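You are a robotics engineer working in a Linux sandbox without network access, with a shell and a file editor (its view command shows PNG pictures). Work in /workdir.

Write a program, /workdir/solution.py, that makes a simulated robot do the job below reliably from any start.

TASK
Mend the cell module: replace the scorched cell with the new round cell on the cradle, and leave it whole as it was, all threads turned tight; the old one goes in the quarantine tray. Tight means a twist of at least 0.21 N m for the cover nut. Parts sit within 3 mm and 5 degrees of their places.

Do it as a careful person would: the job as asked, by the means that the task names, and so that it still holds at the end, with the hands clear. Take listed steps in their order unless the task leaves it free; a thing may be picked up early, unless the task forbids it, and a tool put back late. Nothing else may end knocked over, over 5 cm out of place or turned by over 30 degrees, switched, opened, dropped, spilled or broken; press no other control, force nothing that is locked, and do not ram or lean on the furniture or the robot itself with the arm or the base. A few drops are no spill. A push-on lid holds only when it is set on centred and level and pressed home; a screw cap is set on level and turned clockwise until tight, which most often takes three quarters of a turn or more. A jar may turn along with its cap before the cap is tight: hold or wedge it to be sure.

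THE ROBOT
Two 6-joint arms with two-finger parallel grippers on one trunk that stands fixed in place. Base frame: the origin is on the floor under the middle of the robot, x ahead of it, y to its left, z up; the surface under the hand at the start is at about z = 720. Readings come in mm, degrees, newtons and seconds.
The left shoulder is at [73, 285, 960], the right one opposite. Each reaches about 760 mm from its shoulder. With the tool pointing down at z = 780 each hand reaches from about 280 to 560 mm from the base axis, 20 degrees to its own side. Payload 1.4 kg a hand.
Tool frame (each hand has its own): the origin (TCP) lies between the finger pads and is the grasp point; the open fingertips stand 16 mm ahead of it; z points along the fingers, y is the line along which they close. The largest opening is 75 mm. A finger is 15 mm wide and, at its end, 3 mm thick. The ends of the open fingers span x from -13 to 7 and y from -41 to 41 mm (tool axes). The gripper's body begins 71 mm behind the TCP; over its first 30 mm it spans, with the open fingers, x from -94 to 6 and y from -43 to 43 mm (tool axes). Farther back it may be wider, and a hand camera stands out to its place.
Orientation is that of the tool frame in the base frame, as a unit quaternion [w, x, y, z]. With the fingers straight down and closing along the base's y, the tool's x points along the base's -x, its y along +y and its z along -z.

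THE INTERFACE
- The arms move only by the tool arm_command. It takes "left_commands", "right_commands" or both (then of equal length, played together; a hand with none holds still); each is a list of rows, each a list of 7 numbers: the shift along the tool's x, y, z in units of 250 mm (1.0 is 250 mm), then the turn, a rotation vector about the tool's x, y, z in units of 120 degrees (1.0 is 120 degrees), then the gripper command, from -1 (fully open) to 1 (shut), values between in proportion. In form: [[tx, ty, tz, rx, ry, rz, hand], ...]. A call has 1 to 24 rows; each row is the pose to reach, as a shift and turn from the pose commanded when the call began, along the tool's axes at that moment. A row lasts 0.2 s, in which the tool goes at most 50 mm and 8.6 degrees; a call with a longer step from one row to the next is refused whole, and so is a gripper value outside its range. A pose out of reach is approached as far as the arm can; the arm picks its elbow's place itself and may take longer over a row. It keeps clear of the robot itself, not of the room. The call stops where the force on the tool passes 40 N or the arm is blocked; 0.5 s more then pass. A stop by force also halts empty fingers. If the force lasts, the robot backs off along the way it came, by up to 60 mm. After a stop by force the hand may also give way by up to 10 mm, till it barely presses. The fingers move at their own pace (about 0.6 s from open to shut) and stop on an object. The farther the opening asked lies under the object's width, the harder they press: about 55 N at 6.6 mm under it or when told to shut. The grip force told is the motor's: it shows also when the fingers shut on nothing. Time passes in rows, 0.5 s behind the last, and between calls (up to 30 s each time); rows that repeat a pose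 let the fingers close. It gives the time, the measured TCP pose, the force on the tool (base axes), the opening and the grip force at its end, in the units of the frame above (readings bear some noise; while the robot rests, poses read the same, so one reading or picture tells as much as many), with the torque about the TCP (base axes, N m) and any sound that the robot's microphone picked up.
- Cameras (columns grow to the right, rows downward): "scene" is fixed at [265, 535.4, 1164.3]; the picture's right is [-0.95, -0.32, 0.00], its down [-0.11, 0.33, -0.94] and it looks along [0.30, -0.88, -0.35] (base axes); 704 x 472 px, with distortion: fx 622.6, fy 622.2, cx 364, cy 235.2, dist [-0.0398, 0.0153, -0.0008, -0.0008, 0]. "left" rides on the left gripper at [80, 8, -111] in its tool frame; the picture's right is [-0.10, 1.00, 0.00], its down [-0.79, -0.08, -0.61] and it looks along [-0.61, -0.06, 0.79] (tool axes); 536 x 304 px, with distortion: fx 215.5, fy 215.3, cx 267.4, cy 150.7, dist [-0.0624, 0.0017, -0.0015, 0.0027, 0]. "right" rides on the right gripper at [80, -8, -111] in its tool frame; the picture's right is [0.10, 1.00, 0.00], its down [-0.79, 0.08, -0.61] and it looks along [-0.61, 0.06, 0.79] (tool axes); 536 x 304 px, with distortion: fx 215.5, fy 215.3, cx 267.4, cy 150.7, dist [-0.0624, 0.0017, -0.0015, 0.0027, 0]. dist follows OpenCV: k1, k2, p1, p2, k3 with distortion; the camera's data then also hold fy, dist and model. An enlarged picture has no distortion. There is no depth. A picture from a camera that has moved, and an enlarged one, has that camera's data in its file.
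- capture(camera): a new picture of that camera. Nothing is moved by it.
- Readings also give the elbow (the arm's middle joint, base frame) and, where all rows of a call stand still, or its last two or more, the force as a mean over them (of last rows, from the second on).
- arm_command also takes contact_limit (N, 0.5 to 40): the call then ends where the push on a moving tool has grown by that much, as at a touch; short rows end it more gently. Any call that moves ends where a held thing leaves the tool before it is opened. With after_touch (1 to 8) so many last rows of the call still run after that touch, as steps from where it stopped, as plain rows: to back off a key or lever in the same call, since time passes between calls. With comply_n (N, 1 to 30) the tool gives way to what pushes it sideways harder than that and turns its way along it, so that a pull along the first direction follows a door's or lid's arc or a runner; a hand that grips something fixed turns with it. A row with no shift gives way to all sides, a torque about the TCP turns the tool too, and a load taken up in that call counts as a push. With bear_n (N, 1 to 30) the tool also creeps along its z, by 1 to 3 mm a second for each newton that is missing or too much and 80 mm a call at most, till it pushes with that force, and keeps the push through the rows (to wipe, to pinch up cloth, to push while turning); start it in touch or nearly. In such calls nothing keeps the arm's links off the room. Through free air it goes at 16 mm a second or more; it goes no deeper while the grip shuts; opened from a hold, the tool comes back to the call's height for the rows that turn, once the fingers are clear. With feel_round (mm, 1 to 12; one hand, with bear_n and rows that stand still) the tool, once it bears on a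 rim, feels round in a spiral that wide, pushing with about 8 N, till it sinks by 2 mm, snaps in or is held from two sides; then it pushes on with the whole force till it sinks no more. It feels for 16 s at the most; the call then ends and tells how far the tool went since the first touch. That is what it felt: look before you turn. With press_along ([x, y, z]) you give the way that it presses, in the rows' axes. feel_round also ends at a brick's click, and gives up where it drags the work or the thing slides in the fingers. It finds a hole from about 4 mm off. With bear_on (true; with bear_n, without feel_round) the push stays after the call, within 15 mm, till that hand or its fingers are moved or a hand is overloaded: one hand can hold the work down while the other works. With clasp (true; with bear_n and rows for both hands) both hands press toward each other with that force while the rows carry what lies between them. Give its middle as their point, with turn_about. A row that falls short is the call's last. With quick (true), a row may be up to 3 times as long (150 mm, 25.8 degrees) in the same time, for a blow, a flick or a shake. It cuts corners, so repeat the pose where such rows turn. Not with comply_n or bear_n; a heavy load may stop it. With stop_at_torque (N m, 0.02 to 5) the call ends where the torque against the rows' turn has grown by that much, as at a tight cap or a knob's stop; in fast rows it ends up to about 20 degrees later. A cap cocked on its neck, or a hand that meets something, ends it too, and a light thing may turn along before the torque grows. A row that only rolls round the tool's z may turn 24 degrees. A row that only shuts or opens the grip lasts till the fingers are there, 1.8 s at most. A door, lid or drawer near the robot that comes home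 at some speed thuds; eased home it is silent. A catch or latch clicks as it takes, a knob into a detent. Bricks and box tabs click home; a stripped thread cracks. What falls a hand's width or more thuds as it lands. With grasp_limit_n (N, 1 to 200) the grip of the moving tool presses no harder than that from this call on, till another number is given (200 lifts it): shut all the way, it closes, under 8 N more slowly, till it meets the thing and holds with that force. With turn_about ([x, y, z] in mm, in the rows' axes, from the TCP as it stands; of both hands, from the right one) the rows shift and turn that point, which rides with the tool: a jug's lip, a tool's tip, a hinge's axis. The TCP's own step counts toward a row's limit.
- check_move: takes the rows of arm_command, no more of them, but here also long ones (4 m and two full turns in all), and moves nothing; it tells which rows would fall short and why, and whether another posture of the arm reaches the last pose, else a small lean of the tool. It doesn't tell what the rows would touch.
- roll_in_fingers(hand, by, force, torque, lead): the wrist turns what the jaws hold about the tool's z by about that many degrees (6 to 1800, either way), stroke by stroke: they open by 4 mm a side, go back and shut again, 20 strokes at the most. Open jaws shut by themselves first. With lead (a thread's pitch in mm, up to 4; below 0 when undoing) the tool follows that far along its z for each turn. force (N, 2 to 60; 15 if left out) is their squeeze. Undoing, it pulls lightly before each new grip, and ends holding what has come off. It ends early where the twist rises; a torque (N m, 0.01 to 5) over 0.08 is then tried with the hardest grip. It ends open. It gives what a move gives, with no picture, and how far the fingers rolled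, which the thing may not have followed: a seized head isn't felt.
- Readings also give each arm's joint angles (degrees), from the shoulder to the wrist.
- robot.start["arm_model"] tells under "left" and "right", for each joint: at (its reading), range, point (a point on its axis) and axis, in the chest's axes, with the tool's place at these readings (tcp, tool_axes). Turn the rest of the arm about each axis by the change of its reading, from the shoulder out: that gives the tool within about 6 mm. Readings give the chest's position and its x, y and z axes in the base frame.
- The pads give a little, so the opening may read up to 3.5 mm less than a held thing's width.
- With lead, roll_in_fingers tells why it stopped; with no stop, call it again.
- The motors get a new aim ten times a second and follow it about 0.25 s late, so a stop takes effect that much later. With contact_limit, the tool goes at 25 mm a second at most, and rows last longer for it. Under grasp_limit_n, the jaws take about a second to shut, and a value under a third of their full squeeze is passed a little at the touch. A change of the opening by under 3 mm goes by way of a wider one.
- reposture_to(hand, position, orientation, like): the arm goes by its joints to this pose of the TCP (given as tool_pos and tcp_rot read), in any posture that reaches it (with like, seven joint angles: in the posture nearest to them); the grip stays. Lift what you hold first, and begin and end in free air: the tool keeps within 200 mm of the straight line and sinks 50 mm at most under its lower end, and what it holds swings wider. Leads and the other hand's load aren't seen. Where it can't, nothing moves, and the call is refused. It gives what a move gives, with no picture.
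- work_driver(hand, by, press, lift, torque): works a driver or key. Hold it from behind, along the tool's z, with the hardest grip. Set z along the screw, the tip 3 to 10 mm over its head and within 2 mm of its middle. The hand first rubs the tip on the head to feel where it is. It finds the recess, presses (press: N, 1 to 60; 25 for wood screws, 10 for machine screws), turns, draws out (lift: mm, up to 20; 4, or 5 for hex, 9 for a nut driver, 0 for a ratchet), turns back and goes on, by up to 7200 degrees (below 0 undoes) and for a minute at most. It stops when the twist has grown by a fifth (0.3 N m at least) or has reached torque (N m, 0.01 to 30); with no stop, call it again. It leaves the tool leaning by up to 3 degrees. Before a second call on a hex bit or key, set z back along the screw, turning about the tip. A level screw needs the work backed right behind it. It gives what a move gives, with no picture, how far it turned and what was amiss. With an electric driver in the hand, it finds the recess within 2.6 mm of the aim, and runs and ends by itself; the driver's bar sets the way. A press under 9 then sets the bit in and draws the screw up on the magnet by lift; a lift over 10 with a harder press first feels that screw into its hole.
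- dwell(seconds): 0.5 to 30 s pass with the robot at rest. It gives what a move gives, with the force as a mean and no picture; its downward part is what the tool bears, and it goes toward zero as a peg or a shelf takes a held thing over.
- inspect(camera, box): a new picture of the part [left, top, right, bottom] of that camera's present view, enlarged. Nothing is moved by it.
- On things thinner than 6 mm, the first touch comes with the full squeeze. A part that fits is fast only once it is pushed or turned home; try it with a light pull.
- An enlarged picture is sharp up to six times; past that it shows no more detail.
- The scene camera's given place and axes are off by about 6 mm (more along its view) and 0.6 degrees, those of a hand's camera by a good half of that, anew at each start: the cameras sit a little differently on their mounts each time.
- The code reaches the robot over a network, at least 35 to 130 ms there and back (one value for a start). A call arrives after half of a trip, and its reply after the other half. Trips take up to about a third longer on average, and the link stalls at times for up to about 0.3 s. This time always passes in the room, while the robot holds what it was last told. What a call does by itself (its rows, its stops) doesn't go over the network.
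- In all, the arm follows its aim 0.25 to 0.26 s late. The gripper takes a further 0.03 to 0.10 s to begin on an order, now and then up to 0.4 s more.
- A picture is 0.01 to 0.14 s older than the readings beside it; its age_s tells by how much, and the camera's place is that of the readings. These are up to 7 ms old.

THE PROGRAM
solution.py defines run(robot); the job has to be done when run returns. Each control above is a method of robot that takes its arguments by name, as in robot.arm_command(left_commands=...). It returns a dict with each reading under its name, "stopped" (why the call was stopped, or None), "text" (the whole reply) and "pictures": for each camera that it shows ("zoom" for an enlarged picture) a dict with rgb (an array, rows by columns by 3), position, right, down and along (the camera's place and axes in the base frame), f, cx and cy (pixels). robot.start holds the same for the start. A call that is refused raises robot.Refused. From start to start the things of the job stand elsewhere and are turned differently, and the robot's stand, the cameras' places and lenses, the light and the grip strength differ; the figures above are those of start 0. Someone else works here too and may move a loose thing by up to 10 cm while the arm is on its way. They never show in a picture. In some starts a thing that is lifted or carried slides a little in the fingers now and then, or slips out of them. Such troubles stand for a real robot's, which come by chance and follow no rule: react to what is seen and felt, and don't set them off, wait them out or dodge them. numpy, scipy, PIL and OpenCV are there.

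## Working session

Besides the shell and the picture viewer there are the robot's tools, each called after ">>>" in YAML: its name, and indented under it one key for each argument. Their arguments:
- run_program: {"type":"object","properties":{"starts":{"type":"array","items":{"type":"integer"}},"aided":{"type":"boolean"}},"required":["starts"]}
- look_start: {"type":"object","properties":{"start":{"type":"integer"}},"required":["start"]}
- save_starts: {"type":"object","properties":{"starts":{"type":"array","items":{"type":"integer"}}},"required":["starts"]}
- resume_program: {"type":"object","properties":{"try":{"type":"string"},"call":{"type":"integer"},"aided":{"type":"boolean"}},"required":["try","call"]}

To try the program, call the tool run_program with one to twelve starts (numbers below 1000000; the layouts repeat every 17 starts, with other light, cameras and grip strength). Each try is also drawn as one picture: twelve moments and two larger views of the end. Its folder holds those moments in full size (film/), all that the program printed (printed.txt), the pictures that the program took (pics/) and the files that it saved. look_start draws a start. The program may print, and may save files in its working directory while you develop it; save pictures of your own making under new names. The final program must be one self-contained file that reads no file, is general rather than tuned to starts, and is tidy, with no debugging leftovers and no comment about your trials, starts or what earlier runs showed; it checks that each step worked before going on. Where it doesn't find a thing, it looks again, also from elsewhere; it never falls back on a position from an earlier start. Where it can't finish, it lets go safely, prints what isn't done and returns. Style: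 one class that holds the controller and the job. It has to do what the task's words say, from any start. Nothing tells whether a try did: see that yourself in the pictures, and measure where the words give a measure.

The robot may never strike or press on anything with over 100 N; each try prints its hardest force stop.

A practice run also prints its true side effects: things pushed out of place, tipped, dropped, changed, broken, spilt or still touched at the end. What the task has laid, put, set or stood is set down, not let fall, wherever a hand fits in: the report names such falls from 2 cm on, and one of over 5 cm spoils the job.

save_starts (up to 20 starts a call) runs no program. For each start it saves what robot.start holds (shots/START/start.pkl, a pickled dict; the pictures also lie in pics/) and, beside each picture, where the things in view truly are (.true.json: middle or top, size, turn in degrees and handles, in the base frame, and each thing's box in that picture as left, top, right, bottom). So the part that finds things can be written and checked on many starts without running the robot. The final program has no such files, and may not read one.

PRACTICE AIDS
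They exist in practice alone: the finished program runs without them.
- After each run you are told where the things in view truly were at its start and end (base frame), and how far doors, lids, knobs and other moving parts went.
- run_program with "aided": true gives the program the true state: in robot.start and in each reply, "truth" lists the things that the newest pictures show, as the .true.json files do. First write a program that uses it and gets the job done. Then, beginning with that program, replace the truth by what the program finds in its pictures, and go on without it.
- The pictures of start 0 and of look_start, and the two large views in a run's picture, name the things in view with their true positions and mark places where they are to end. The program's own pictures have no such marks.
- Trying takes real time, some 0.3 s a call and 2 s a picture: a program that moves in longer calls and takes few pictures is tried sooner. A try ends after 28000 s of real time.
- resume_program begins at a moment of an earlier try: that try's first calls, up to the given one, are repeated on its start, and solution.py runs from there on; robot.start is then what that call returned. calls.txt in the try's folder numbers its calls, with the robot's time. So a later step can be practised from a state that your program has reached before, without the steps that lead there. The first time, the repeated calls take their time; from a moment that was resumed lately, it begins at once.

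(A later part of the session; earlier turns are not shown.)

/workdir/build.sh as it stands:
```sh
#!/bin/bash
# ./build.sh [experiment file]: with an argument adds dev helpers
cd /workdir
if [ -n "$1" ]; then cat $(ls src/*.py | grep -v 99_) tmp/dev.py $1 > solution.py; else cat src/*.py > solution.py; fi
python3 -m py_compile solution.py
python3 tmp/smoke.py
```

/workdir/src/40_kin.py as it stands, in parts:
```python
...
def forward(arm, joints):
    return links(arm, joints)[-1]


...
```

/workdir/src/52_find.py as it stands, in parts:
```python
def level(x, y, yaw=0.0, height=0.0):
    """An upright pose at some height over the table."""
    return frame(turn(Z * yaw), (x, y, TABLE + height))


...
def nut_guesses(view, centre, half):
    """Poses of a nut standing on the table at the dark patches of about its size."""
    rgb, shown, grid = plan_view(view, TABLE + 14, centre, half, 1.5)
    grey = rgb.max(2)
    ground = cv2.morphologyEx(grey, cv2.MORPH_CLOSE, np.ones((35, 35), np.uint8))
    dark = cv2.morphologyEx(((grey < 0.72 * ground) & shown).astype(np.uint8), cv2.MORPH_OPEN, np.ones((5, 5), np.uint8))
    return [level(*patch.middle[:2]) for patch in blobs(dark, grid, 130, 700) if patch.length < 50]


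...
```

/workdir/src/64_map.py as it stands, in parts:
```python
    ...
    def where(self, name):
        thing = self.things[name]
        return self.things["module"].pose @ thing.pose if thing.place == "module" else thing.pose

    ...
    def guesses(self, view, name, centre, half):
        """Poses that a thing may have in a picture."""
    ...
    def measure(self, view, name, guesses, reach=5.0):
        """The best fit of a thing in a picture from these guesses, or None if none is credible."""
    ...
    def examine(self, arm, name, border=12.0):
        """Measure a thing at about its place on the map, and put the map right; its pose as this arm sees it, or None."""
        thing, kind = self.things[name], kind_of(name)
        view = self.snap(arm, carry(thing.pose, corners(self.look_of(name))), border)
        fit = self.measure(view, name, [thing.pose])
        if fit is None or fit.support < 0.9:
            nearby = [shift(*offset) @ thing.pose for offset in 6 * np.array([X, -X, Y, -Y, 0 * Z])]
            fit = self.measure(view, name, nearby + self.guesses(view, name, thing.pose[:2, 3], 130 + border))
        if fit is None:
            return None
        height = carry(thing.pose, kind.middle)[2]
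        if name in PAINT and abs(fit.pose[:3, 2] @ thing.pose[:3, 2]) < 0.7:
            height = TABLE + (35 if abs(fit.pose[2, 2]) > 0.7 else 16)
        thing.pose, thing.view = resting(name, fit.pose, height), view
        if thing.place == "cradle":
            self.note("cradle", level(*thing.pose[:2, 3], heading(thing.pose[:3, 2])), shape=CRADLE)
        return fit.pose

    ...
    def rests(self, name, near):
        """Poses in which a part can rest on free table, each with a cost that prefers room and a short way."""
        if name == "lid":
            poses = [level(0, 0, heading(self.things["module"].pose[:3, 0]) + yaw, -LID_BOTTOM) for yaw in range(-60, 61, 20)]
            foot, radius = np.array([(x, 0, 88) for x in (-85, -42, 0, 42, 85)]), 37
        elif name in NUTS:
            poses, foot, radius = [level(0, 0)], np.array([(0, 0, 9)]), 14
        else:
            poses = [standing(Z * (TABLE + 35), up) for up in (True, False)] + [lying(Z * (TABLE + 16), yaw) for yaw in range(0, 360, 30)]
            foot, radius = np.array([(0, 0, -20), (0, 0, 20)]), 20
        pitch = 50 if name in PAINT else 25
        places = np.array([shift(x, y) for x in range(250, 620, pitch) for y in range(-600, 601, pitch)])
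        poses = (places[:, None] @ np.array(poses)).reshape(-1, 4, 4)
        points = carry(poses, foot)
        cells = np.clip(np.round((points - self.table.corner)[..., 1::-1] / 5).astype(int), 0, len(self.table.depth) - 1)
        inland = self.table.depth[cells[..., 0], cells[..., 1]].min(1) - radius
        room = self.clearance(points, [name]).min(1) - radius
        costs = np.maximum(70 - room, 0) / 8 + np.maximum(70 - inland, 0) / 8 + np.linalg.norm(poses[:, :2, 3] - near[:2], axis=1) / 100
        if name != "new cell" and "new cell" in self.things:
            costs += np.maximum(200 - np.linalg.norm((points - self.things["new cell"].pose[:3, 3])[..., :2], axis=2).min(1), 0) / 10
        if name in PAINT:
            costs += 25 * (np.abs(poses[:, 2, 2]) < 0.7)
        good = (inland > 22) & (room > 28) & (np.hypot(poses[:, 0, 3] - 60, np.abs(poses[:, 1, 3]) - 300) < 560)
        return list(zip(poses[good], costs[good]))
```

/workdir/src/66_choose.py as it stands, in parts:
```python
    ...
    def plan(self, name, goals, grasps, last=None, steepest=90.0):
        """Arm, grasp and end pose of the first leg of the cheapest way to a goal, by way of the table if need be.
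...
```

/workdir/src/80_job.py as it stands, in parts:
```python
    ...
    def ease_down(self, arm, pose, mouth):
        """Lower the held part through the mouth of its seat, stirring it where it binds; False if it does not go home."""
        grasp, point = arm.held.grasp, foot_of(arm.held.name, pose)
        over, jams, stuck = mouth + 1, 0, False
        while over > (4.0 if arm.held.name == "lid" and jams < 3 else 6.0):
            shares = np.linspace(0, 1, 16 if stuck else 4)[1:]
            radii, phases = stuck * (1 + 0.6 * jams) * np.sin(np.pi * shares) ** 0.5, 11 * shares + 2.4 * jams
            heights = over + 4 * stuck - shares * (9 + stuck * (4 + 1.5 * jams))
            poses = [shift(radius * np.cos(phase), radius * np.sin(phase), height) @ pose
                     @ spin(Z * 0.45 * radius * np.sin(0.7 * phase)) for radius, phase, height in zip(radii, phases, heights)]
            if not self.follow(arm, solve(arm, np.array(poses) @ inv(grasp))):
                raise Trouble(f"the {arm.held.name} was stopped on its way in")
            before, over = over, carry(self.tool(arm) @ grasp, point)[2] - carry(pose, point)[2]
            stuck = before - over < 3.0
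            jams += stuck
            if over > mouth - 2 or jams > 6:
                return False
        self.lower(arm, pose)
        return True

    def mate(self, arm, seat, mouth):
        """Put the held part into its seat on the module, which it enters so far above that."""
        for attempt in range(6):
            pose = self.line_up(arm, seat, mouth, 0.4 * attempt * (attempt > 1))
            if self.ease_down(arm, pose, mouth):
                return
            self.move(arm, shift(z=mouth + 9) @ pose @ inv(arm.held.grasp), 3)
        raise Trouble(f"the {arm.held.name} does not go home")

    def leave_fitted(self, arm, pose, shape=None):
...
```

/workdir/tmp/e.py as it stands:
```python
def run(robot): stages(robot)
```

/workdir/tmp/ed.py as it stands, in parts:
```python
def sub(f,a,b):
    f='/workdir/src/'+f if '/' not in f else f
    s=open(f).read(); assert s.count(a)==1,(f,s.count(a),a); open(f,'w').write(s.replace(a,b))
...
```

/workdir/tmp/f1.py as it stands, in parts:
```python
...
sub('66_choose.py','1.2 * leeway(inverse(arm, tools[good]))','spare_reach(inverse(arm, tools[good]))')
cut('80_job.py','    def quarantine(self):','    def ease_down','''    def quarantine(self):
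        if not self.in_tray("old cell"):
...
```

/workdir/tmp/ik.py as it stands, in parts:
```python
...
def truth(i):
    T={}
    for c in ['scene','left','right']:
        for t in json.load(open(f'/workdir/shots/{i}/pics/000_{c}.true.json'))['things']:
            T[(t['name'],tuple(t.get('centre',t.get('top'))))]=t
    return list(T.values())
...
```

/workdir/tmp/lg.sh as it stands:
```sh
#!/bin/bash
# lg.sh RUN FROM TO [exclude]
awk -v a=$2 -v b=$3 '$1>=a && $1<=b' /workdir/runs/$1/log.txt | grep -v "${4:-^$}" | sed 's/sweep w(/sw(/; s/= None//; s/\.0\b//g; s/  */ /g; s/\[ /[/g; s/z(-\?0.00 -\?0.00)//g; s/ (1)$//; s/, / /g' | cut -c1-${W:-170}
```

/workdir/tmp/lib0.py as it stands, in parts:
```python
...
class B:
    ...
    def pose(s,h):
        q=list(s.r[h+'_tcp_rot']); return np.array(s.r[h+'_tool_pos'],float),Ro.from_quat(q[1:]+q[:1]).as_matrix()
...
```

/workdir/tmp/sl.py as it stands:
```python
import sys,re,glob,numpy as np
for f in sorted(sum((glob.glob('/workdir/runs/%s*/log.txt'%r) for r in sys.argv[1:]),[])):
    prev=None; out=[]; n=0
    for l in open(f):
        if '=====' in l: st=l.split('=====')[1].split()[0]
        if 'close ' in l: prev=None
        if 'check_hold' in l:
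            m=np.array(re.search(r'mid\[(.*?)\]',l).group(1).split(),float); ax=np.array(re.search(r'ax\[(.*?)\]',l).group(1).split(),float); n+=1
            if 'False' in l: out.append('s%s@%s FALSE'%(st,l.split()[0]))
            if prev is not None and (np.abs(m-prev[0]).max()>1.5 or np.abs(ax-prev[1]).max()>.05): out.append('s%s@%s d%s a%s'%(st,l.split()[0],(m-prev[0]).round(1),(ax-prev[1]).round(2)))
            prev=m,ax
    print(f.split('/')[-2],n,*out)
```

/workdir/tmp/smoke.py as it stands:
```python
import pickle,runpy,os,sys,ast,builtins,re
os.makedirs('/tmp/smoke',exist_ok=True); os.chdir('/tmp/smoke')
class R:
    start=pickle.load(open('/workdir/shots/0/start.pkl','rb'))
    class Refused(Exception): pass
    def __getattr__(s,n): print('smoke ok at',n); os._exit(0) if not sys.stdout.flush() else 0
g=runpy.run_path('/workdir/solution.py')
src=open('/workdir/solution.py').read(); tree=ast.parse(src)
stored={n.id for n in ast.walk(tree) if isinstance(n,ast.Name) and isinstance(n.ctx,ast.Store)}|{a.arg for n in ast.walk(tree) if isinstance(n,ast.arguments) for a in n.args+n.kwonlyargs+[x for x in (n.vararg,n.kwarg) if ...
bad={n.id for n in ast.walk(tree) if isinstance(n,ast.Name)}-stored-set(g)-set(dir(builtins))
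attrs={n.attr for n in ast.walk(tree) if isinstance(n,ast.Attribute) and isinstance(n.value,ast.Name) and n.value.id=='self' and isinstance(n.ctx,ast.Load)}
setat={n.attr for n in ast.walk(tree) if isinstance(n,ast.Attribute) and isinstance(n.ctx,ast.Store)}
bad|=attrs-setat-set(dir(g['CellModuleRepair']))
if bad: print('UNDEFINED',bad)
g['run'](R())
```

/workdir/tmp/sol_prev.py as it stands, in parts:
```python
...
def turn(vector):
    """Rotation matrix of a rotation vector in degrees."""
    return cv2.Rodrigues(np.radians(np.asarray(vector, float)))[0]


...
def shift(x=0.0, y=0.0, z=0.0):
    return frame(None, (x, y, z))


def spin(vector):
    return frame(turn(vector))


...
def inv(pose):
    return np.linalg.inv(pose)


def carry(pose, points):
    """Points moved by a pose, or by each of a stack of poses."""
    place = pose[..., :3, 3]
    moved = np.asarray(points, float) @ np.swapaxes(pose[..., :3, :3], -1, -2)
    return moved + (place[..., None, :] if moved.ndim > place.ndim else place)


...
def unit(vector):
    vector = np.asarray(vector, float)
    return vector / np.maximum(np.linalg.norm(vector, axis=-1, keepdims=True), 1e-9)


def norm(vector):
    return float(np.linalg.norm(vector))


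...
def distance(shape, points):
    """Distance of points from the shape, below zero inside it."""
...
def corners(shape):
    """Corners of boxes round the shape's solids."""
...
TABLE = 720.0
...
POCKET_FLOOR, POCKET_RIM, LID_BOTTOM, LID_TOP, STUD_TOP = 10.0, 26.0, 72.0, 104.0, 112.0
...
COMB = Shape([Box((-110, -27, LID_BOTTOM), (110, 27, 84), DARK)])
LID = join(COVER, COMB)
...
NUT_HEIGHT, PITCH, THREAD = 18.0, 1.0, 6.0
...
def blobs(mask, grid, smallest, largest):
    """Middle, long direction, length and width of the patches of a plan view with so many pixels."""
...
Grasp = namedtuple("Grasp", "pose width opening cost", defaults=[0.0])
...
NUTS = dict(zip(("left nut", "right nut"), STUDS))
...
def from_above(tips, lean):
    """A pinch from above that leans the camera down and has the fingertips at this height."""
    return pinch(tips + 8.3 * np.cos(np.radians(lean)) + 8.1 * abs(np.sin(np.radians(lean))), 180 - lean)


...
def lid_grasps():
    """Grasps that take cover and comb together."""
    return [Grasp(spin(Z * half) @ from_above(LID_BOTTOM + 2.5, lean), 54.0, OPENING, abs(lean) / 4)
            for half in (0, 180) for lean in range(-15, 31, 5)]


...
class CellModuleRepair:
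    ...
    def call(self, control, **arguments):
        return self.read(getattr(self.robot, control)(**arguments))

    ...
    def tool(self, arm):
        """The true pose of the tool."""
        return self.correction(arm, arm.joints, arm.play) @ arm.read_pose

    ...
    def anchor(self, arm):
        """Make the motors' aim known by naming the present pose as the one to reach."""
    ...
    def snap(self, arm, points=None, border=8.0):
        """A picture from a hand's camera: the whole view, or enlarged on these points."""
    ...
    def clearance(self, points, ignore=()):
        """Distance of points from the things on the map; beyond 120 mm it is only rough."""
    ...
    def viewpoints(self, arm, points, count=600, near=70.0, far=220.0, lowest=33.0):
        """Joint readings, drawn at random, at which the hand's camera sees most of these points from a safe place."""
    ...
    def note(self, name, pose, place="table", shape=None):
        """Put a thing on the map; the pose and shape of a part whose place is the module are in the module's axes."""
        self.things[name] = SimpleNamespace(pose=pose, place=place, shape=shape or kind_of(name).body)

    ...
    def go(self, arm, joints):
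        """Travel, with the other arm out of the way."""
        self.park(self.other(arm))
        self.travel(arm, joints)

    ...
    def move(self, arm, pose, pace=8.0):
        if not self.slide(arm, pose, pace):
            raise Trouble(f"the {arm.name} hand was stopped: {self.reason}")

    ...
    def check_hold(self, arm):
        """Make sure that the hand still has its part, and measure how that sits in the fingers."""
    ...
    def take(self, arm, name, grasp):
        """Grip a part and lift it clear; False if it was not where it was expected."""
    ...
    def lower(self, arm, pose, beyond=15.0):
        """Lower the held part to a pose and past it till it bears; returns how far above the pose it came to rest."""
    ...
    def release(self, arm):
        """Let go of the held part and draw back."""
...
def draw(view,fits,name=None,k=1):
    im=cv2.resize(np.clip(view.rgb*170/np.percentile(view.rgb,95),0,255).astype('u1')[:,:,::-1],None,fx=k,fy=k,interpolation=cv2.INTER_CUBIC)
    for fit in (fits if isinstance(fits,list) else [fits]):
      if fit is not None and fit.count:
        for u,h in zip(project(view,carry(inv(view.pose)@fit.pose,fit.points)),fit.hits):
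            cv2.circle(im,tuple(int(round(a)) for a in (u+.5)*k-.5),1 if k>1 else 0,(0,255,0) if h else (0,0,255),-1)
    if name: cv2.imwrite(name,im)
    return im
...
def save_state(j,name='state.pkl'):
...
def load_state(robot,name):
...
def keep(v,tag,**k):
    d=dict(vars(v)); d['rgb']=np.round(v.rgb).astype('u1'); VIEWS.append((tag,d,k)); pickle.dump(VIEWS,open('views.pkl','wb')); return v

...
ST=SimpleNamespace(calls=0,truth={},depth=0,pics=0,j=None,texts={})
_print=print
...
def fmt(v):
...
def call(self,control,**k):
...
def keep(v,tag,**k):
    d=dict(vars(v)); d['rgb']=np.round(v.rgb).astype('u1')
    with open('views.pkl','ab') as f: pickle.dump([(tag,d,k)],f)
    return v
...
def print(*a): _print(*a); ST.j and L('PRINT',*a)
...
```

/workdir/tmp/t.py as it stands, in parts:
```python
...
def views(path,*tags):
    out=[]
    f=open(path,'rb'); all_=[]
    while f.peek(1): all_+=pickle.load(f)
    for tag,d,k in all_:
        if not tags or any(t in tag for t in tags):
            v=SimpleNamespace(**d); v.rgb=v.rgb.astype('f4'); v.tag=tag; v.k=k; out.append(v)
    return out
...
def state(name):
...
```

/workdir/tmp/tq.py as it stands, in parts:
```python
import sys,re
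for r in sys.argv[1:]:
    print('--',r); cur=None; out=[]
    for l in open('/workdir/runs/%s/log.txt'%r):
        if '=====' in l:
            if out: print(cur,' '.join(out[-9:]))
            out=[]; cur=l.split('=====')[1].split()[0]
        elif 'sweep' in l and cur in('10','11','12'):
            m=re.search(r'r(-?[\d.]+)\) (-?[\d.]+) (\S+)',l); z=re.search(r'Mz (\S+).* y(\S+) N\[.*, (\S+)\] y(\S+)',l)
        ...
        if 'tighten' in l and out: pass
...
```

View /workdir/tmp/m.png

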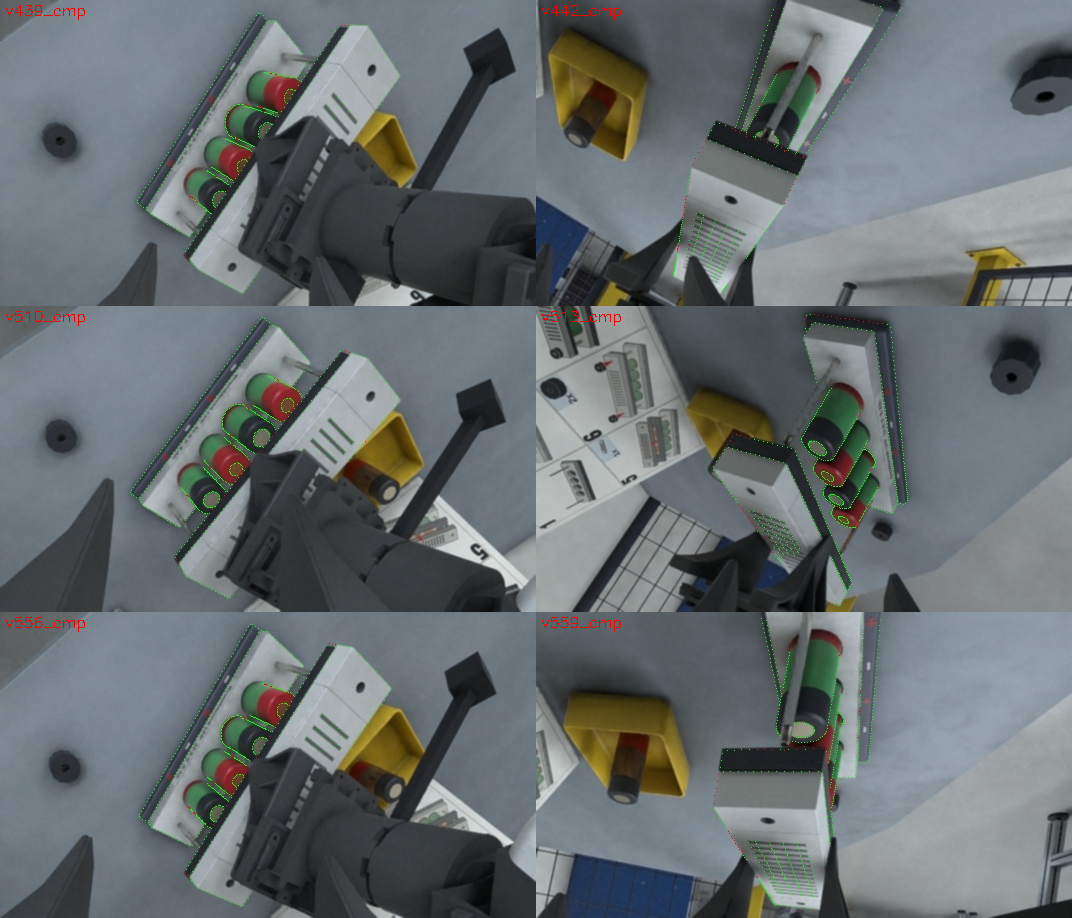

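```bash
cd /workdir; cat > tmp/att.py <<'E'
import sys,re,glob
for f in sorted(sum((glob.glob('/workdir/runs/%s*/log.txt'%r) for r in sys.argv[1:]),[])):
    c={}; st=None; w={}
    for l in open(f):
        if '=====' in l: st=int(l.split('=====')[1].split()[0])
        if 'line_up>' in l: c[st]=c.get(st,0)+1
        if 'follow' in l: w[st]=w.get(st,0)+1
        if 'comes_off' in l and st<3: c[st]=c.get(st,0)+1
    print(f.split('/')[-2][-7:],'pulls',c.get(1),c.get(2),'cell %s/%s lid %s/%s nuts'%(c.get(6),w.get(6),c.get(7),w.get(7)),c.get(8),c.get(9))
E
python3 tmp/att.py 041 042;  W=190 tmp/lg.sh 042_start42 790 870 "settle\|anchor\|follow\|take>\|examine R right nut\|search" | sed 's/compare . . = .*eye/eye/; s/base.*seen/seen/' | cut -c1-140 | head -44
```

```text
start18 pulls 2 2 cell None/None lid None/None nuts None None
start20 pulls 2 2 cell 1/2 lid 1/6 nuts 1 1
start22 pulls 1 2 cell 2/3 lid 3/8 nuts 1 1
start26 pulls 2 2 cell 1/2 lid 2/5 nuts 1 1
start27 pulls 2 2 cell 1/2 lid 1/7 nuts 1 1
start28 pulls 2 3 cell 1/2 lid 1/6 nuts 1 1
start29 pulls 2 2 cell 1/2 lid 1/9 nuts 1 1
start30 pulls 2 2 cell 1/1 lid 1/5 nuts 1 1
start31 pulls 2 2 cell None/None lid None/None nuts None None
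start32 pulls 2 2 cell 1/2 lid 1/7 nuts 1 1
start33 pulls 2 2 cell 1/2 lid 1/7 nuts 1 1
start34 pulls 2 2 cell 2/3 lid 1/8 nuts 2 1
start35 pulls 2 2 cell 1/2 lid 1/6 nuts 1 1
start36 pulls 2 2 cell 3/4 lid 1/5 nuts 1 1
start38 pulls 2 2 cell 2/3 lid 1/10 nuts 1 1
start40 pulls 2 2 cell 1/2 lid 1/10 nuts 1 1
start41 pulls 2 2 cell 1/2 lid 7/13 nuts 5 10
start42 pulls 2 2 cell 1/2 lid 7/21 nuts 1 1
start49 pulls 2 2 cell 1/2 lid 1/6 nuts 1 2
start50 pulls 2 2 cell 1/2 lid 4/11 nuts 1 1
798 1606s take = False (12)
798 1606s plan right nut [1] [5] = plan R G(144 w27) <542.4 -25.6 830 h0 > final True legs 1 (0)
807 1621s take = False (9)
807 1621s plan right nut [1] [5] = plan R G(144 w27) <542.4 -25.6 830 h0 > final True legs 1 (0)
818 1636s take = False (11)
818 1636s plan right nut [1] [5] = plan R G(144 w27) <542.4 -25.6 830 h0 > final True legs 1 (0)
827 1648s take = False (9)
827 1648s plan right nut [1] [5] = plan R G(144 w27) <542.4 -25.6 830 h0 > final True legs 1 (0)
833 1659s close R right nut G(144 w27) gap 25.8 55
837 1662s check_hold R = True [0.98 50] mid[2.3 -0.2 15.2] ax[-0.58 0. -0.81] gap 25.8 model[464. -49. 758.3] T[469 -41 757] y-155 t0
837 1662s take = True (10)
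839 1666s examine R module = <505.5 64.7 720 h-67.8 > [0.91 471] T[509 73 776] y-67 t0
841 1670s check_hold R = True [1.00 52] mid[2.9 0.6 14.4] ax[-0.59 0. -0.81] gap 25.8 model[538.6 -22. 862.4] T[543 -10 861] y-71 t1
841 1670s line_up> R <94 -0 110.2 h152.7 > 2 0
843 1672s eye[116. -78. 66.] seen[89.9 -0.8 122.3] believed[91.9 -0.9 122.2] rot[-0.3 -0.5 -0.2]
845 1677s eye[-228. -39. 184.] seen[87.7 -0.1 122.5] believed[92. -0.5 121.2] rot[0. 0.1 0. ]
850 1686s line_up = <541.2 -24.8 830.3 h84.9 > (9)
854 1696s sw(R 36 -30..90 r5.71) -30 err[1.6 2. -0.9] J3 45 F[-11. -10. 1.] Mz 0.11 M[509 73 776] y-67 N[547 -13 839] y-174 (2)
855 1696s examine R module = <507.3 63.3 718.9 h-67.5 > [0.97 212] T[509 73 776] y-67 t0
856 1697s MOVED module base [509. 72. 776. -67. 0.] -> [505. 73. 777. -70. 2.]
856 1697s slide R 8 = True err[-7.3 -3.1 -10.5] F[-5. -4. -9.]
857 1698s slide R 5 = True err[-8.5 -2.7 0. ] F[8. 8. 5.]
857 1698s comes_off w(R 36 -30..90 r5.71) = False (3)
860 1700s examine R module = <501.2 61.4 718 h-71.4 > [0.96 213] T[503 73 776] y-70 t0
862 1706s sw(R 36 -35..95 r5.71) 95.1 42 err[0.3 0.3 1. ] J3 44 F[-15. -5. -2.] Mz -0.12 M[503 73 776] y-70 N[535 -16 839] y-173
863 1708s close R right nut G(144 w27) gap 26.7 55
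865 1716s sw(R 36 -35..95 r5.35) -34.9 err[-0.3 1.2 1.6] J3 45 F[-11. -10. 0.] Mz 0.12 M[503 72 776] y-70 N[534 -16 839] y58 (2)
866 1721s sw(R 36 -35..95 r5.35) 95.1 42 err[0.6 0.2 0.5] J3 45 F[-15. -3. -1.] Mz -0.09 M[503 73 776] y-70 N[535 -16 839] y59
867 1722s close R right nut G(144 w27) gap 25.8 55
869 1730s sw(R 36 -35..95 r4.99) -34.9 err[0.4 1.6 0.8] J3 46 F[-12. -12. -0.] Mz 0.12 M[503 72 776] y-70 N[535 -16 838] y-71 (2)
870 1735s sw(R 36 -35..95 r4.99) 95.1 42 err[-0.1 -0.2 0.4] J3 46 F[-16. -4. -2.] Mz -0.08 M[503 72 776] y-70 N[535 -16 838] y-68
```

```bash
cd /workdir
cat > tmp/f3.py <<'E'
from ed import *
sub('52_find.py','''    return [level(*patch.middle[:2]) for patch in blobs(dark, grid, 130, 700) if patch.length < 50]
''','''    patches = blobs(dark, grid, 130, 1500)
    smears = [NUT_HEIGHT * norm(patch.middle[:2] - view.pose[:2, 3]) / (view.pose[2, 3] - TABLE) for patch in patches]
    return [level(*patch.middle[:2]) for patch, smear in zip(patches, smears) if patch.length < max(50, 35 + smear)]
''')
sub('64_map.py','''            fit = self.measure(view, name, nearby + self.guesses(view, name, thing.pose[:2, 3], 130 + border))
''','''            fit = self.measure(view, name, nearby + self.guesses(view, name, thing.pose[:2, 3], 130 + border))
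        if fit is None:
            fit = self.measure(view, name, [shift(*turn(Z * yaw) @ X * far) @ thing.pose for far in (11, 18) for yaw in range(0, 360, 45)])
''')
sub('64_map.py','''        room = self.clearance(points, [name]).min(1) - radius
''','''        room = self.clearance(points, [name]).min(1) - radius
        if name in NUTS and "old cell" not in self.things:
            room = np.minimum(room, distance(LID, carry(inv(self.lid_rest()), points)).min(1) - radius)
''')
sub('64_map.py','range(250, 620, pitch)','range(250, 680, pitch)')
sub('64_map.py','good = (inland > 22) & (room > 28)','costs += np.maximum(28 - np.minimum(room, inland), 0)\n        good = (inland > 12) & (room > 14)')
open('/workdir/src/64_map.py','a').write('''
    def lid_rest(self):
        """Where the lid is going to be laid."""
        return self.plan("lid", self.rests("lid", self.where("lid")[:3, 3]), lid_grasps()).end
''')
sub('80_job.py','''            if over > mouth - 2 or jams > 6:
''','''            if jams > 6 or (over > mouth - 2 and jams > 3 * (arm.held.name == "lid")):
''')
sub('80_job.py','''            self.move(arm, shift(z=mouth + 9) @ pose @ inv(arm.held.grasp), 3)
''','''            self.move(arm, shift(z=mouth + 9) @ pose @ inv(arm.held.grasp), 3)
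            self.check_hold(arm)
''')
E
cd tmp; python3 f3.py; cd ..; ./build.sh tmp/e.py; sed -n '/^def blobs/,/^def [c-z]/p' src/52_find.py; cat > tmp/t32.py <<'E'
from t import *
import time
j=state('042_start42/s9'); j.random=np.random.default_rng(0)
for v in views('../runs/042_start42/views.pkl','right nut'):
    c=int(v.tag.split()[0])
    if c not in (659,669,680,693,703,757,769): continue
    P=level(461.5,-65.5) if c>659 else j.things['right nut'].pose
    G=j.guesses(v,'right nut',P[:2,3],142)
    t=time.time(); f=j.measure(v,'right nut',G); g=j.measure(v,'right nut',[shift(*turn(Z*y)@X*far)@P for far in(11,18) for y in range(0,360,45)])
    print(c,[fmt(x)[:14] for x in G],fmt(f),fmt(g),'%.1f'%(time.time()-t))
for r in sorted(glob.glob('../runs/04[12]*')):
    j=state(r[8:]+'/s1'); t=time.time()
    try: P=j.lid_rest(); R=j.rests('left nut',j.where('left nut')[:3,3]); print(r[-7:],fmt(P)[:24],len(R),fmt(min(R,key=lambda r:r[1])[0])[:12],'%.1f'%(time.time()-t))
    except Trouble as e: print(r,e)
E
cd tmp; python3 t32.py
```

```text
smoke ok at reposture_to
659 ['<446.7 -46.9 7'] None None 0.4
669 ['<452.8 -44.2 7'] None fit(0.87 61 <464.7 -50.0 719.9 h0.0 z(-0.00 0.00)>) 0.4
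680 ['<454.6 -43.8 7'] None fit(0.83 58 <464.8 -50.0 720.0 h0.0 z(-0.00 0.00)>) 0.4
693 ['<455.0 -44.0 7'] None fit(0.80 56 <465.1 -50.0 720.3 h0.0 z(-0.00 0.00)>) 0.4
703 ['<453.5 -44.4 7'] None fit(0.80 56 <464.8 -50.2 720.1 h0.0 z(-0.00 0.00)>) 0.4
757 [] None fit(0.89 57 <464.6 -49.9 720.2 h0.0 z(0.00 0.00)>) 0.4
769 [] None fit(0.87 61 <464.0 -49.9 719.8 h0.0 z(-0.00 -0.00)>) 0.4
start18 <375.0 -100.0 648.0 h-71 416 <600.0 200.0 0.4
start20 <350.0 -50.0 648.0 h-107 388 <375.0 150.0 0.4
start22 <350.0 -25.0 648.0 h-93. 400 <325.0 175.0 0.2
start26 <325.0 -175.0 648.0 h-86 252 <525.0 150.0 0.3
start27 <350.0 -300.0 648.0 h-83 421 <350.0 -100. 1.4
start28 <400.0 -25.0 648.0 h-71. 314 <425.0 300.0 0.4
start29 <425.0 600.0 648.0 h-100 226 <350.0 100.0 0.3
start30 <450.0 375.0 648.0 h-82. 296 <375.0 25.0  1.7
start31 <600.0 -200.0 648.0 h-15 174 <325.0 50.0  0.3
start32 <575.0 325.0 648.0 h-9.2 279 <425.0 225.0 0.8
start33 <425.0 425.0 648.0 h-85. 310 <375.0 25.0  0.4
start34 <400.0 -25.0 648.0 h-104 318 <550.0 100.0 0.5
start35 <375.0 -100.0 648.0 h-71 417 <600.0 200.0 0.4
start36 <400.0 -275.0 648.0 h-10 316 <525.0 -150. 0.5
start38 <375.0 -75.0 648.0 h-112 384 <525.0 0.0 7 0.7
start40 <475.0 500.0 648.0 h-96. 253 <425.0 300.0 0.5
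start41 <425.0 325.0 648.0 h-87. 324 <425.0 0.0 7 0.5
start42 <500.0 375.0 648.0 h-87. 258 <425.0 -50.0 0.5
start49 <575.0 325.0 648.0 h-9.1 300 <425.0 225.0 0.7
start50 <425.0 425.0 648.0 h-85. 304 <375.0 25.0  0.4
```

```bash
cd /workdir; cat > tmp/e2.py <<'E'
def pic(j,arm,pts,name):
    v=j.snap(arm,pts,10); draw(v,None,name+'.png'); keep(v,name)
    for n,ts in ST.truth.items():
        if 'cover'==n[-5:] or 'comb' in n or not any(w in n for w in('cell','nut','tray','bin','base','leaf','cradle')): _print(name,[{k:v for k,v in t.items() if k!='box'} for t in ts])
def run(robot):
    j=load_state(robot,'/workdir/runs/042_start41/s7.pkl'); ST.j=j; ST.calls=451
    j.call('dwell',seconds=0.5)
    for a in j.arms: j.anchor(a)
    arm=j.arms[0]; P=j.things['lid'].pose=level(457,478,-88,-LID_BOTTOM)
    pts=carry(P,corners(LID))
    V=j.viewpoints(arm,pts,6000,70,200,10); eye=(forward(arm,V)@arm.mount)[:,:3,3]; e=unit(carry(inv(P),eye)-90*Z)
    for k in (np.abs(e[:,1]).argmax(),):
        j.go(arm,V[k]); pic(j,arm,pts,'side')
    g=Grasp(spin(Z*180)@from_above(92,5),54.,75.)
    j.take(arm,'lid',g)
    j.move(arm,shift(-110,0,20)@j.tool(arm)); pic(j,arm,pts-20*Z,'top')
    j.move(arm,shift(0,0,60)@j.tool(arm)); pic(j,arm,pts-20*Z,'top2')
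E
./build.sh tmp/e2.py
```

```text
smoke ok at dwell
```

>>> resume_program:
  try: "042_start41"
  call: 451
  aided: true

```text
start 41: the program ran to its end; ended at 983 s after 23 calls; force stops 0; side effects: rw cover is still touched; picture: runs/043_start41/film.png
truly, at the start (base frame, mm): module base middle [551.0, 154.0, 776.0], turned -128.0 degrees; round cell middle [586.0, 199.0, 765.0], turned -128.0 degrees; round cell middle [540.0, 139.0, 765.0], turned -128.0 degrees; round cell middle [517.0, 110.0, 765.0], turned -128.0 degrees; round cell middle [664.0, -82.0, 741.0], turned -29.0 degrees; cell comb middle [551.0, 154.0, 798.0], turned -128.0 degrees; module cover middle [551.0, 154.0, 814.0], turned -128.0 degrees; cover nut middle [609.0, 228.0, 833.0], turned -128.0 degrees; cover nut middle [494.0, 80.0, 833.0], turned -128.0 degrees; scorched cell middle [563.0, 169.0, 765.0], turned -128.0 degrees; bin top [625.0, 355.0, 724.0], turned -90.0 degrees; quarantine tray middle [625.0, 355.0, 737.0], turned -90.0 degrees
truly, at the end (base frame, mm): module base middle [546.0, 156.0, 776.0], turned -128.0 degrees; round cell middle [581.0, 201.0, 765.0], turned -128.0 degrees; round cell middle [534.0, 142.0, 765.0], turned -128.0 degrees; round cell middle [511.0, 112.0, 765.0], turned -128.0 degrees; round cell middle [557.0, 171.0, 765.0], turned 0.0 degrees; cell comb middle [465.0, 474.0, 726.0], turned -89.0 degrees; contact bridge middle [472.0, 510.0, 741.0], turned -91.0 degrees; contact bridge middle [466.0, 436.0, 738.0], turned -89.0 degrees; module cover middle [370.0, 480.0, 866.0], turned -88.0 degrees; cover nut middle [487.0, 272.0, 729.0], turned 168.0 degrees; cover nut middle [409.0, 4.0,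 729.0], turned -61.0 degrees; scorched cell middle [629.0, 354.0, 759.0], turned -170.0 degrees; bin top [625.0, 355.0, 724.0], turned -90.0 degrees; quarantine tray middle [625.0, 355.0, 737.0], turned -90.0 degrees
side [{'name': 'cell comb', 'centre': [465.0, 474.0, 726.0], 'size': [220.0, 54.0, 12.0], 'yaw': -89.0, 'tilt': 0, 'foot_top_z': [720.0, 732.0]}]
side [{'name': 'module cover', 'centre': [469.0, 476.0, 744.0], 'size': [220.0, 54.0, 20.0], 'yaw': -88.0, 'tilt': 1, 'foot_top_z': [732.0, 757.0]}]
top [{'name': 'cell comb', 'centre': [465.0, 474.0, 726.0], 'size': [220.0, 54.0, 12.0], 'yaw': -89.0, 'tilt': 0, 'foot_top_z': [720.0, 732.0]}]
top [{'name': 'contact bridge', 'centre': [472.0, 510.0, 741.0], 'size': [60.0, 20.0, 19.0], 'yaw': -91.0, 'tilt': 0, 'foot_top_z': [732.0, 751.0]}, {'name': 'contact bridge', 'centre': [466.0, 436.0, 738.0], 'size': [60.0, 20.0, 19.0], 'yaw': -89.0, 'tilt': 0, 'foot_top_z': [728.0, 747.0]}]
top [{'name': 'module cover', 'centre': [367.0, 478.0, 801.0], 'size': [220.0, 54.0, 20.0], 'yaw': -88.0, 'tilt': 3, 'foot_top_z': [786.0, 816.0]}]
top2 [{'name': 'cell comb', 'centre': [465.0, 474.0, 726.0], 'size': [220.0, 54.0, 12.0], 'yaw': -89.0, 'tilt': 0, 'foot_top_z': [720.0, 732.0]}]
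top2 [{'name': 'contact bridge', 'centre': [472.0, 510.0, 741.0], 'size': [60.0, 20.0, 19.0], 'yaw': -91.0, 'tilt': 0, 'foot_top_z': [732.0, 751.0]}, {'name': 'contact bridge', 'centre': [466.0, 436.0, 738.0], 'size': [60.0, 20.0, 19.0], 'yaw': -89.0, 'tilt': 0, 'foot_top_z': [728.0, 747.0]}]
top2 [{'name': 'module cover', 'centre': [370.0, 480.0, 866.0], 'size': [220.0, 54.0, 20.0], 'yaw': -88.0, 'tilt': 4, 'foot_top_z': [850.0, 883.0]}]
```

```bash
cd /workdir; python3 - <<'E'
import cv2,numpy as np
ims=[cv2.resize(cv2.imread('/workdir/runs/043_start41/%s.png'%n),None,fx=1.5,fy=1.5,interpolation=cv2.INTER_CUBIC) for n in('side','top','top2')]
cv2.imwrite('/workdir/tmp/m.png',np.vstack(ims[:2]))
E
```

```text
(no output)
```

View /workdir/tmp/m.png

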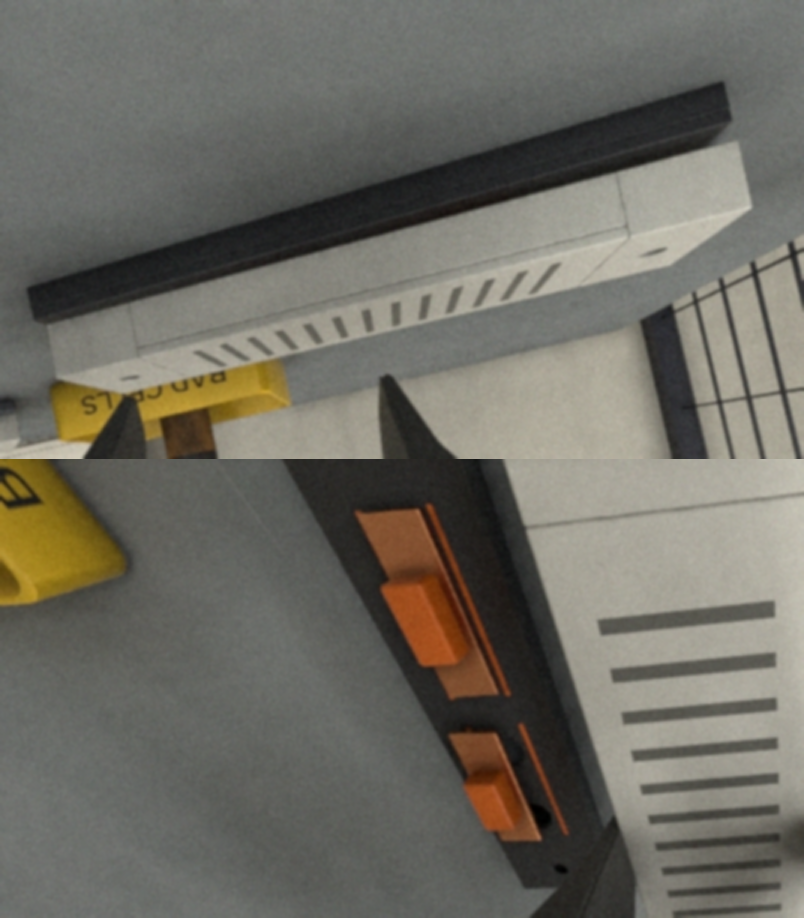

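```bash
cd /workdir; cat src/20_shapes.py; cat > tmp/e2.py <<'E'
def pic(j,arm,pts,name):
    v=j.snap(arm,pts,6); draw(v,None,name+'.png'); keep(v,name)
    _print(name,[(t['centre'],t['yaw'],t['tilt']) for n in('cell comb','contact bridge') for t in ST.truth.get(n,[])])
def run(robot):
    j=load_state(robot,'/workdir/runs/042_start41/s7.pkl'); ST.j=j; ST.calls=451
    j.call('dwell',seconds=0.5)
    for a in j.arms: j.anchor(a)
    arm=j.arms[0]; P=j.things['lid'].pose=level(457,478,-88,-LID_BOTTOM)
    g=Grasp(spin(Z*180)@from_above(92,5),54.,75.)
    j.take(arm,'lid',g)
    Q=level(360,478,-88,-84); T=Q@inv(arm.held.grasp)
    j.move(arm,shift(z=45)@T); j.move(arm,shift(z=6)@T); j.lower(arm,Q); j.release(arm)
    j.note('comb',P,shape=LID)
    pts=carry(P,[(x,y,z) for x in(-72,72) for y in(-27,27) for z in(80,100)])
    V=j.viewpoints(arm,pts,12000,50,130,10); eye=(forward(arm,V)@arm.mount)[:,:3,3]; e=unit(carry(inv(P),eye)-90*Z)
    for n,d in enumerate(((0,0,1),(0,1,.25),(0,-1,.25),(-1,0,.6),(1,0,.6))):
        j.go(arm,V[(e@unit(np.array(d,float))).argmax()]); pic(j,arm,carry(P,corners(COMB)),'all%d'%n); pic(j,arm,pts,'view%d'%n)
    j.calls=ST.calls; save_state(j,'s7b.pkl'); _print(ST.calls)
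E
./build.sh tmp/e2.py
```

```text
# ---------------------------------------------------------------- shapes and their edges

# How the inner side of an edge differs in colour from its outer side.
LIGHT = np.array([1.0, 1.0, 1.0]) / 3
DARK = -LIGHT
RED = np.array([0.7, -0.7, 0.0])
GREEN = np.array([-0.6, 0.9, -0.3])
YELLOW = np.array([0.5, 0.3, -0.8])
ANY = np.zeros(3)

# Solids without a colour hide and obstruct, but their outline is not looked for.
Box = namedtuple("Box", "low high colour", defaults=[None])
Drum = namedtuple("Drum", "x y radius bottom top colour ends", defaults=[None, (True, True)])
# A mark is a set of edge samples on a surface, with the way that the surface faces.
Shape = namedtuple("Shape", "solids marks", defaults=[()])


def join(*shapes):
    return Shape([solid for shape in shapes for solid in shape.solids],
                 [mark for shape in shapes for mark in shape.marks])


def edge_rows(points, tangents, inward, colour):
    """Edge samples: place, direction, the way to the inner side and its colour."""
    return np.hstack([np.broadcast_to(part, points.shape) for part in (points, tangents, inward, colour)])


def line_rows(start, end, inward, colour, pitch=4.0):
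    start, end = np.asarray(start, float), np.asarray(end, float)
    count = max(1, int(norm(end - start) / pitch))
    share = (np.arange(count)[:, None] + 0.5) / count
    return edge_rows(start + share * (end - start), unit(end - start), inward, colour)


def ring(centre, radius, pitch=2.0):
    """Points, outward directions and tangents of a level circle."""
    angle = np.linspace(0, 2 * np.pi, max(16, int(2 * np.pi * radius / pitch)), endpoint=False)
    out = np.c_[np.cos(angle), np.sin(angle), 0 * angle]
    return np.asarray(centre, float) + radius * out, out, np.cross(Z, out)


def disc_mark(centre, radius, colour, facing=Z):
    points, out, along = ring(centre, radius, 1.5)
    return edge_rows(points, along, -out, colour), facing


def band_mark(centre, radius, colour_above):
    points, out, along = ring(centre, radius)
    return edge_rows(points, along, Z, colour_above), out


def box_outline(box, eye):
    rows, ends = [], np.array([box.low, box.high], float)
    seen = np.array([eye < ends[0], eye > ends[1]])
    for side, axis in np.argwhere(seen):
        for end, other in np.argwhere(~seen):
            if other != axis:
                line = ends.copy()
                line[:, axis], line[:, other] = ends[side, axis], ends[end, other]
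                rows.append(line_rows(*line, np.eye(3)[other] * (1 - 2 * end), box.colour))
    return rows


def drum_outline(drum, eye):
    rows, axis = [], np.array([drum.x, drum.y, 0.0])
    toward = (eye - axis) * (1, 1, 0)
    if norm(toward) > drum.radius:
        for sign in (1, -1):
            out = turn(Z * sign * np.degrees(np.arccos(drum.radius / norm(toward)))) @ unit(toward)
            foot = axis + drum.radius * out
            rows.append(line_rows(foot + Z * drum.bottom, foot + Z * drum.top, -out, drum.colour, 2.0))
    for wanted, height, up in zip(drum.ends, (drum.bottom, drum.top), (-1, 1)):
        if wanted:
            points, out, along = ring(axis + Z * height, drum.radius)
            wall_seen = ((eye - points) * out).sum(1) > 0
            if up * (eye[2] - height) > 0:
                rows.append(edge_rows(points, along, -out, drum.colour)[~wall_seen])
            else:
                rows.append(edge_rows(points, along, -up * Z, drum.colour)[wall_seen])
    return rows


def hidden(shape, eye, points, margin):
    """Which points the shape, grown by the margin, hides from the eye."""
    way = points - eye
    way[np.abs(way) < 1e-9] = 1e-9
    result = np.zeros(points.shape[:-1], bool)
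    for solid in shape.solids:
        if isinstance(solid, Box):
            first = (np.subtract(solid.low, margin) - eye) / way
            second = (np.add(solid.high, margin) - eye) / way
            near, far = np.minimum(first, second).max(-1), np.maximum(first, second).min(-1)
        else:
            start = eye[:2] - (solid.x, solid.y)
            square = (way[..., :2] ** 2).sum(-1)
            middle = -(way[..., :2] @ start) / square
            half = np.sqrt(np.maximum(middle ** 2 - (start @ start - (solid.radius + margin) ** 2) / square, 0))
            first, second = ((height - eye[2]) / way[..., 2] for height in (solid.bottom - margin, solid.top + margin))
            near = np.maximum(middle - half, np.minimum(first, second))
            far = np.minimum(middle + half, np.maximum(first, second))
        result |= (near < far) & (far > 0) & (near < 1)
    return result


def distance(shape, points):
    """Distance of points from the shape, below zero inside it."""
    result = np.full(points.shape[:-1], np.inf)
    for solid in shape.solids:
        if isinstance(solid, Box):
            outside = np.maximum(solid.low - points, points - solid.high)
        else:
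            outside = np.stack([np.hypot(points[..., 0] - solid.x, points[..., 1] - solid.y) - solid.radius,
                                np.maximum(solid.bottom - points[..., 2], points[..., 2] - solid.top)], -1)
        result = np.minimum(result, np.linalg.norm(np.maximum(outside, 0), axis=-1) + np.minimum(outside.max(-1), 0))
    return result


def edges(shape, eye):
    """The edge samples of the shape that the eye sees."""
    rows = [part for solid in shape.solids if solid.colour is not None
            for part in (box_outline if isinstance(solid, Box) else drum_outline)(solid, eye)]
    rows += [part[(unit(eye - part[:, :3]) * facing).sum(1) > 0.2] for part, facing in shape.marks]
    rows = np.vstack(rows + [np.zeros((0, 12))])
    return rows[~hidden(shape, eye, rows[:, :3] + unit(eye - rows[:, :3]) * 1.5, -0.2)]


def corners(shape):
    """Corners of boxes round the shape's solids."""
    spans = [(solid.low, solid.high) if isinstance(solid, Box) else
             ((solid.x - solid.radius, solid.y - solid.radius, solid.bottom),
              (solid.x + solid.radius, solid.y + solid.radius, solid.top)) for solid in shape.solids]
    return np.array([(x, y, z) for span in spans for x in np.array(span)[:, 0] for y in np.array(span)[:, 1]
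                     for z in np.array(span)[:, 2]], float)
smoke ok at dwell
```

>>> resume_program:
  try: "042_start41"
  call: 451
  aided: true

```text
start 41: the program ran to its end; ended at 1027 s after 46 calls; force stops 0; side effects: none; picture: runs/044_start41/film.png
truly, at the start (base frame, mm): module base middle [551.0, 154.0, 776.0], turned -128.0 degrees; round cell middle [586.0, 199.0, 765.0], turned -128.0 degrees; round cell middle [540.0, 139.0, 765.0], turned -128.0 degrees; round cell middle [517.0, 110.0, 765.0], turned -128.0 degrees; round cell middle [664.0, -82.0, 741.0], turned -29.0 degrees; cell comb middle [551.0, 154.0, 798.0], turned -128.0 degrees; module cover middle [551.0, 154.0, 814.0], turned -128.0 degrees; cover nut middle [609.0, 228.0, 833.0], turned -128.0 degrees; cover nut middle [494.0, 80.0, 833.0], turned -128.0 degrees; scorched cell middle [563.0, 169.0, 765.0], turned -128.0 degrees; bin top [625.0, 355.0, 724.0], turned -90.0 degrees; quarantine tray middle [625.0, 355.0, 737.0], turned -90.0 degrees
truly, at the end (base frame, mm): module base middle [546.0, 156.0, 776.0], turned -128.0 degrees; round cell middle [581.0, 201.0, 765.0], turned -128.0 degrees; round cell middle [534.0, 142.0, 765.0], turned -128.0 degrees; round cell middle [511.0, 112.0, 765.0], turned -128.0 degrees; round cell middle [557.0, 171.0, 765.0], turned 0.0 degrees; cell comb middle [465.0, 474.0, 726.0], turned -89.0 degrees; contact bridge middle [472.0, 510.0, 741.0], turned -91.0 degrees; contact bridge middle [466.0, 436.0, 738.0], turned -89.0 degrees; module cover middle [380.0, 482.0, 730.0], turned -87.0 degrees; cover nut middle [487.0, 272.0, 729.0], turned 168.0 degrees; cover nut middle [409.0, 4.0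, 729.0], turned -61.0 degrees; scorched cell middle [629.0, 354.0, 759.0], turned -170.0 degrees; bin top [625.0, 355.0, 724.0], turned -90.0 degrees; quarantine tray middle [625.0, 355.0, 737.0], turned -90.0 degrees
all0 [([465.0, 474.0, 726.0], -89.0, 0), ([472.0, 510.0, 741.0], -91.0, 0), ([466.0, 436.0, 738.0], -89.0, 0)]
view0 [([465.0, 474.0, 726.0], -89.0, 0), ([472.0, 510.0, 741.0], -91.0, 0), ([466.0, 436.0, 738.0], -89.0, 0)]
all1 [([465.0, 474.0, 726.0], -89.0, 0), ([472.0, 510.0, 741.0], -91.0, 0), ([466.0, 436.0, 738.0], -89.0, 0)]
view1 [([465.0, 474.0, 726.0], -89.0, 0), ([472.0, 510.0, 741.0], -91.0, 0), ([466.0, 436.0, 738.0], -89.0, 0)]
all2 [([465.0, 474.0, 726.0], -89.0, 0), ([472.0, 510.0, 741.0], -91.0, 0), ([466.0, 436.0, 738.0], -89.0, 0)]
view2 [([465.0, 474.0, 726.0], -89.0, 0), ([472.0, 510.0, 741.0], -91.0, 0), ([466.0, 436.0, 738.0], -89.0, 0)]
all3 [([465.0, 474.0, 726.0], -89.0, 0), ([472.0, 510.0, 741.0], -91.0, 0), ([466.0, 436.0, 738.0], -89.0, 0)]
view3 [([465.0, 474.0, 726.0], -89.0, 0), ([472.0, 510.0, 741.0], -91.0, 0), ([466.0, 436.0, 738.0], -89.0, 0)]
all4 [([465.0, 474.0, 726.0], -89.0, 0), ([472.0, 510.0, 741.0], -91.0, 0), ([466.0, 436.0, 738.0], -89.0, 0)]
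view4 [([465.0, 474.0, 726.0], -89.0, 0), ([472.0, 510.0, 741.0], -91.0, 0), ([466.0, 436.0, 738.0], -89.0, 0)]
497
```

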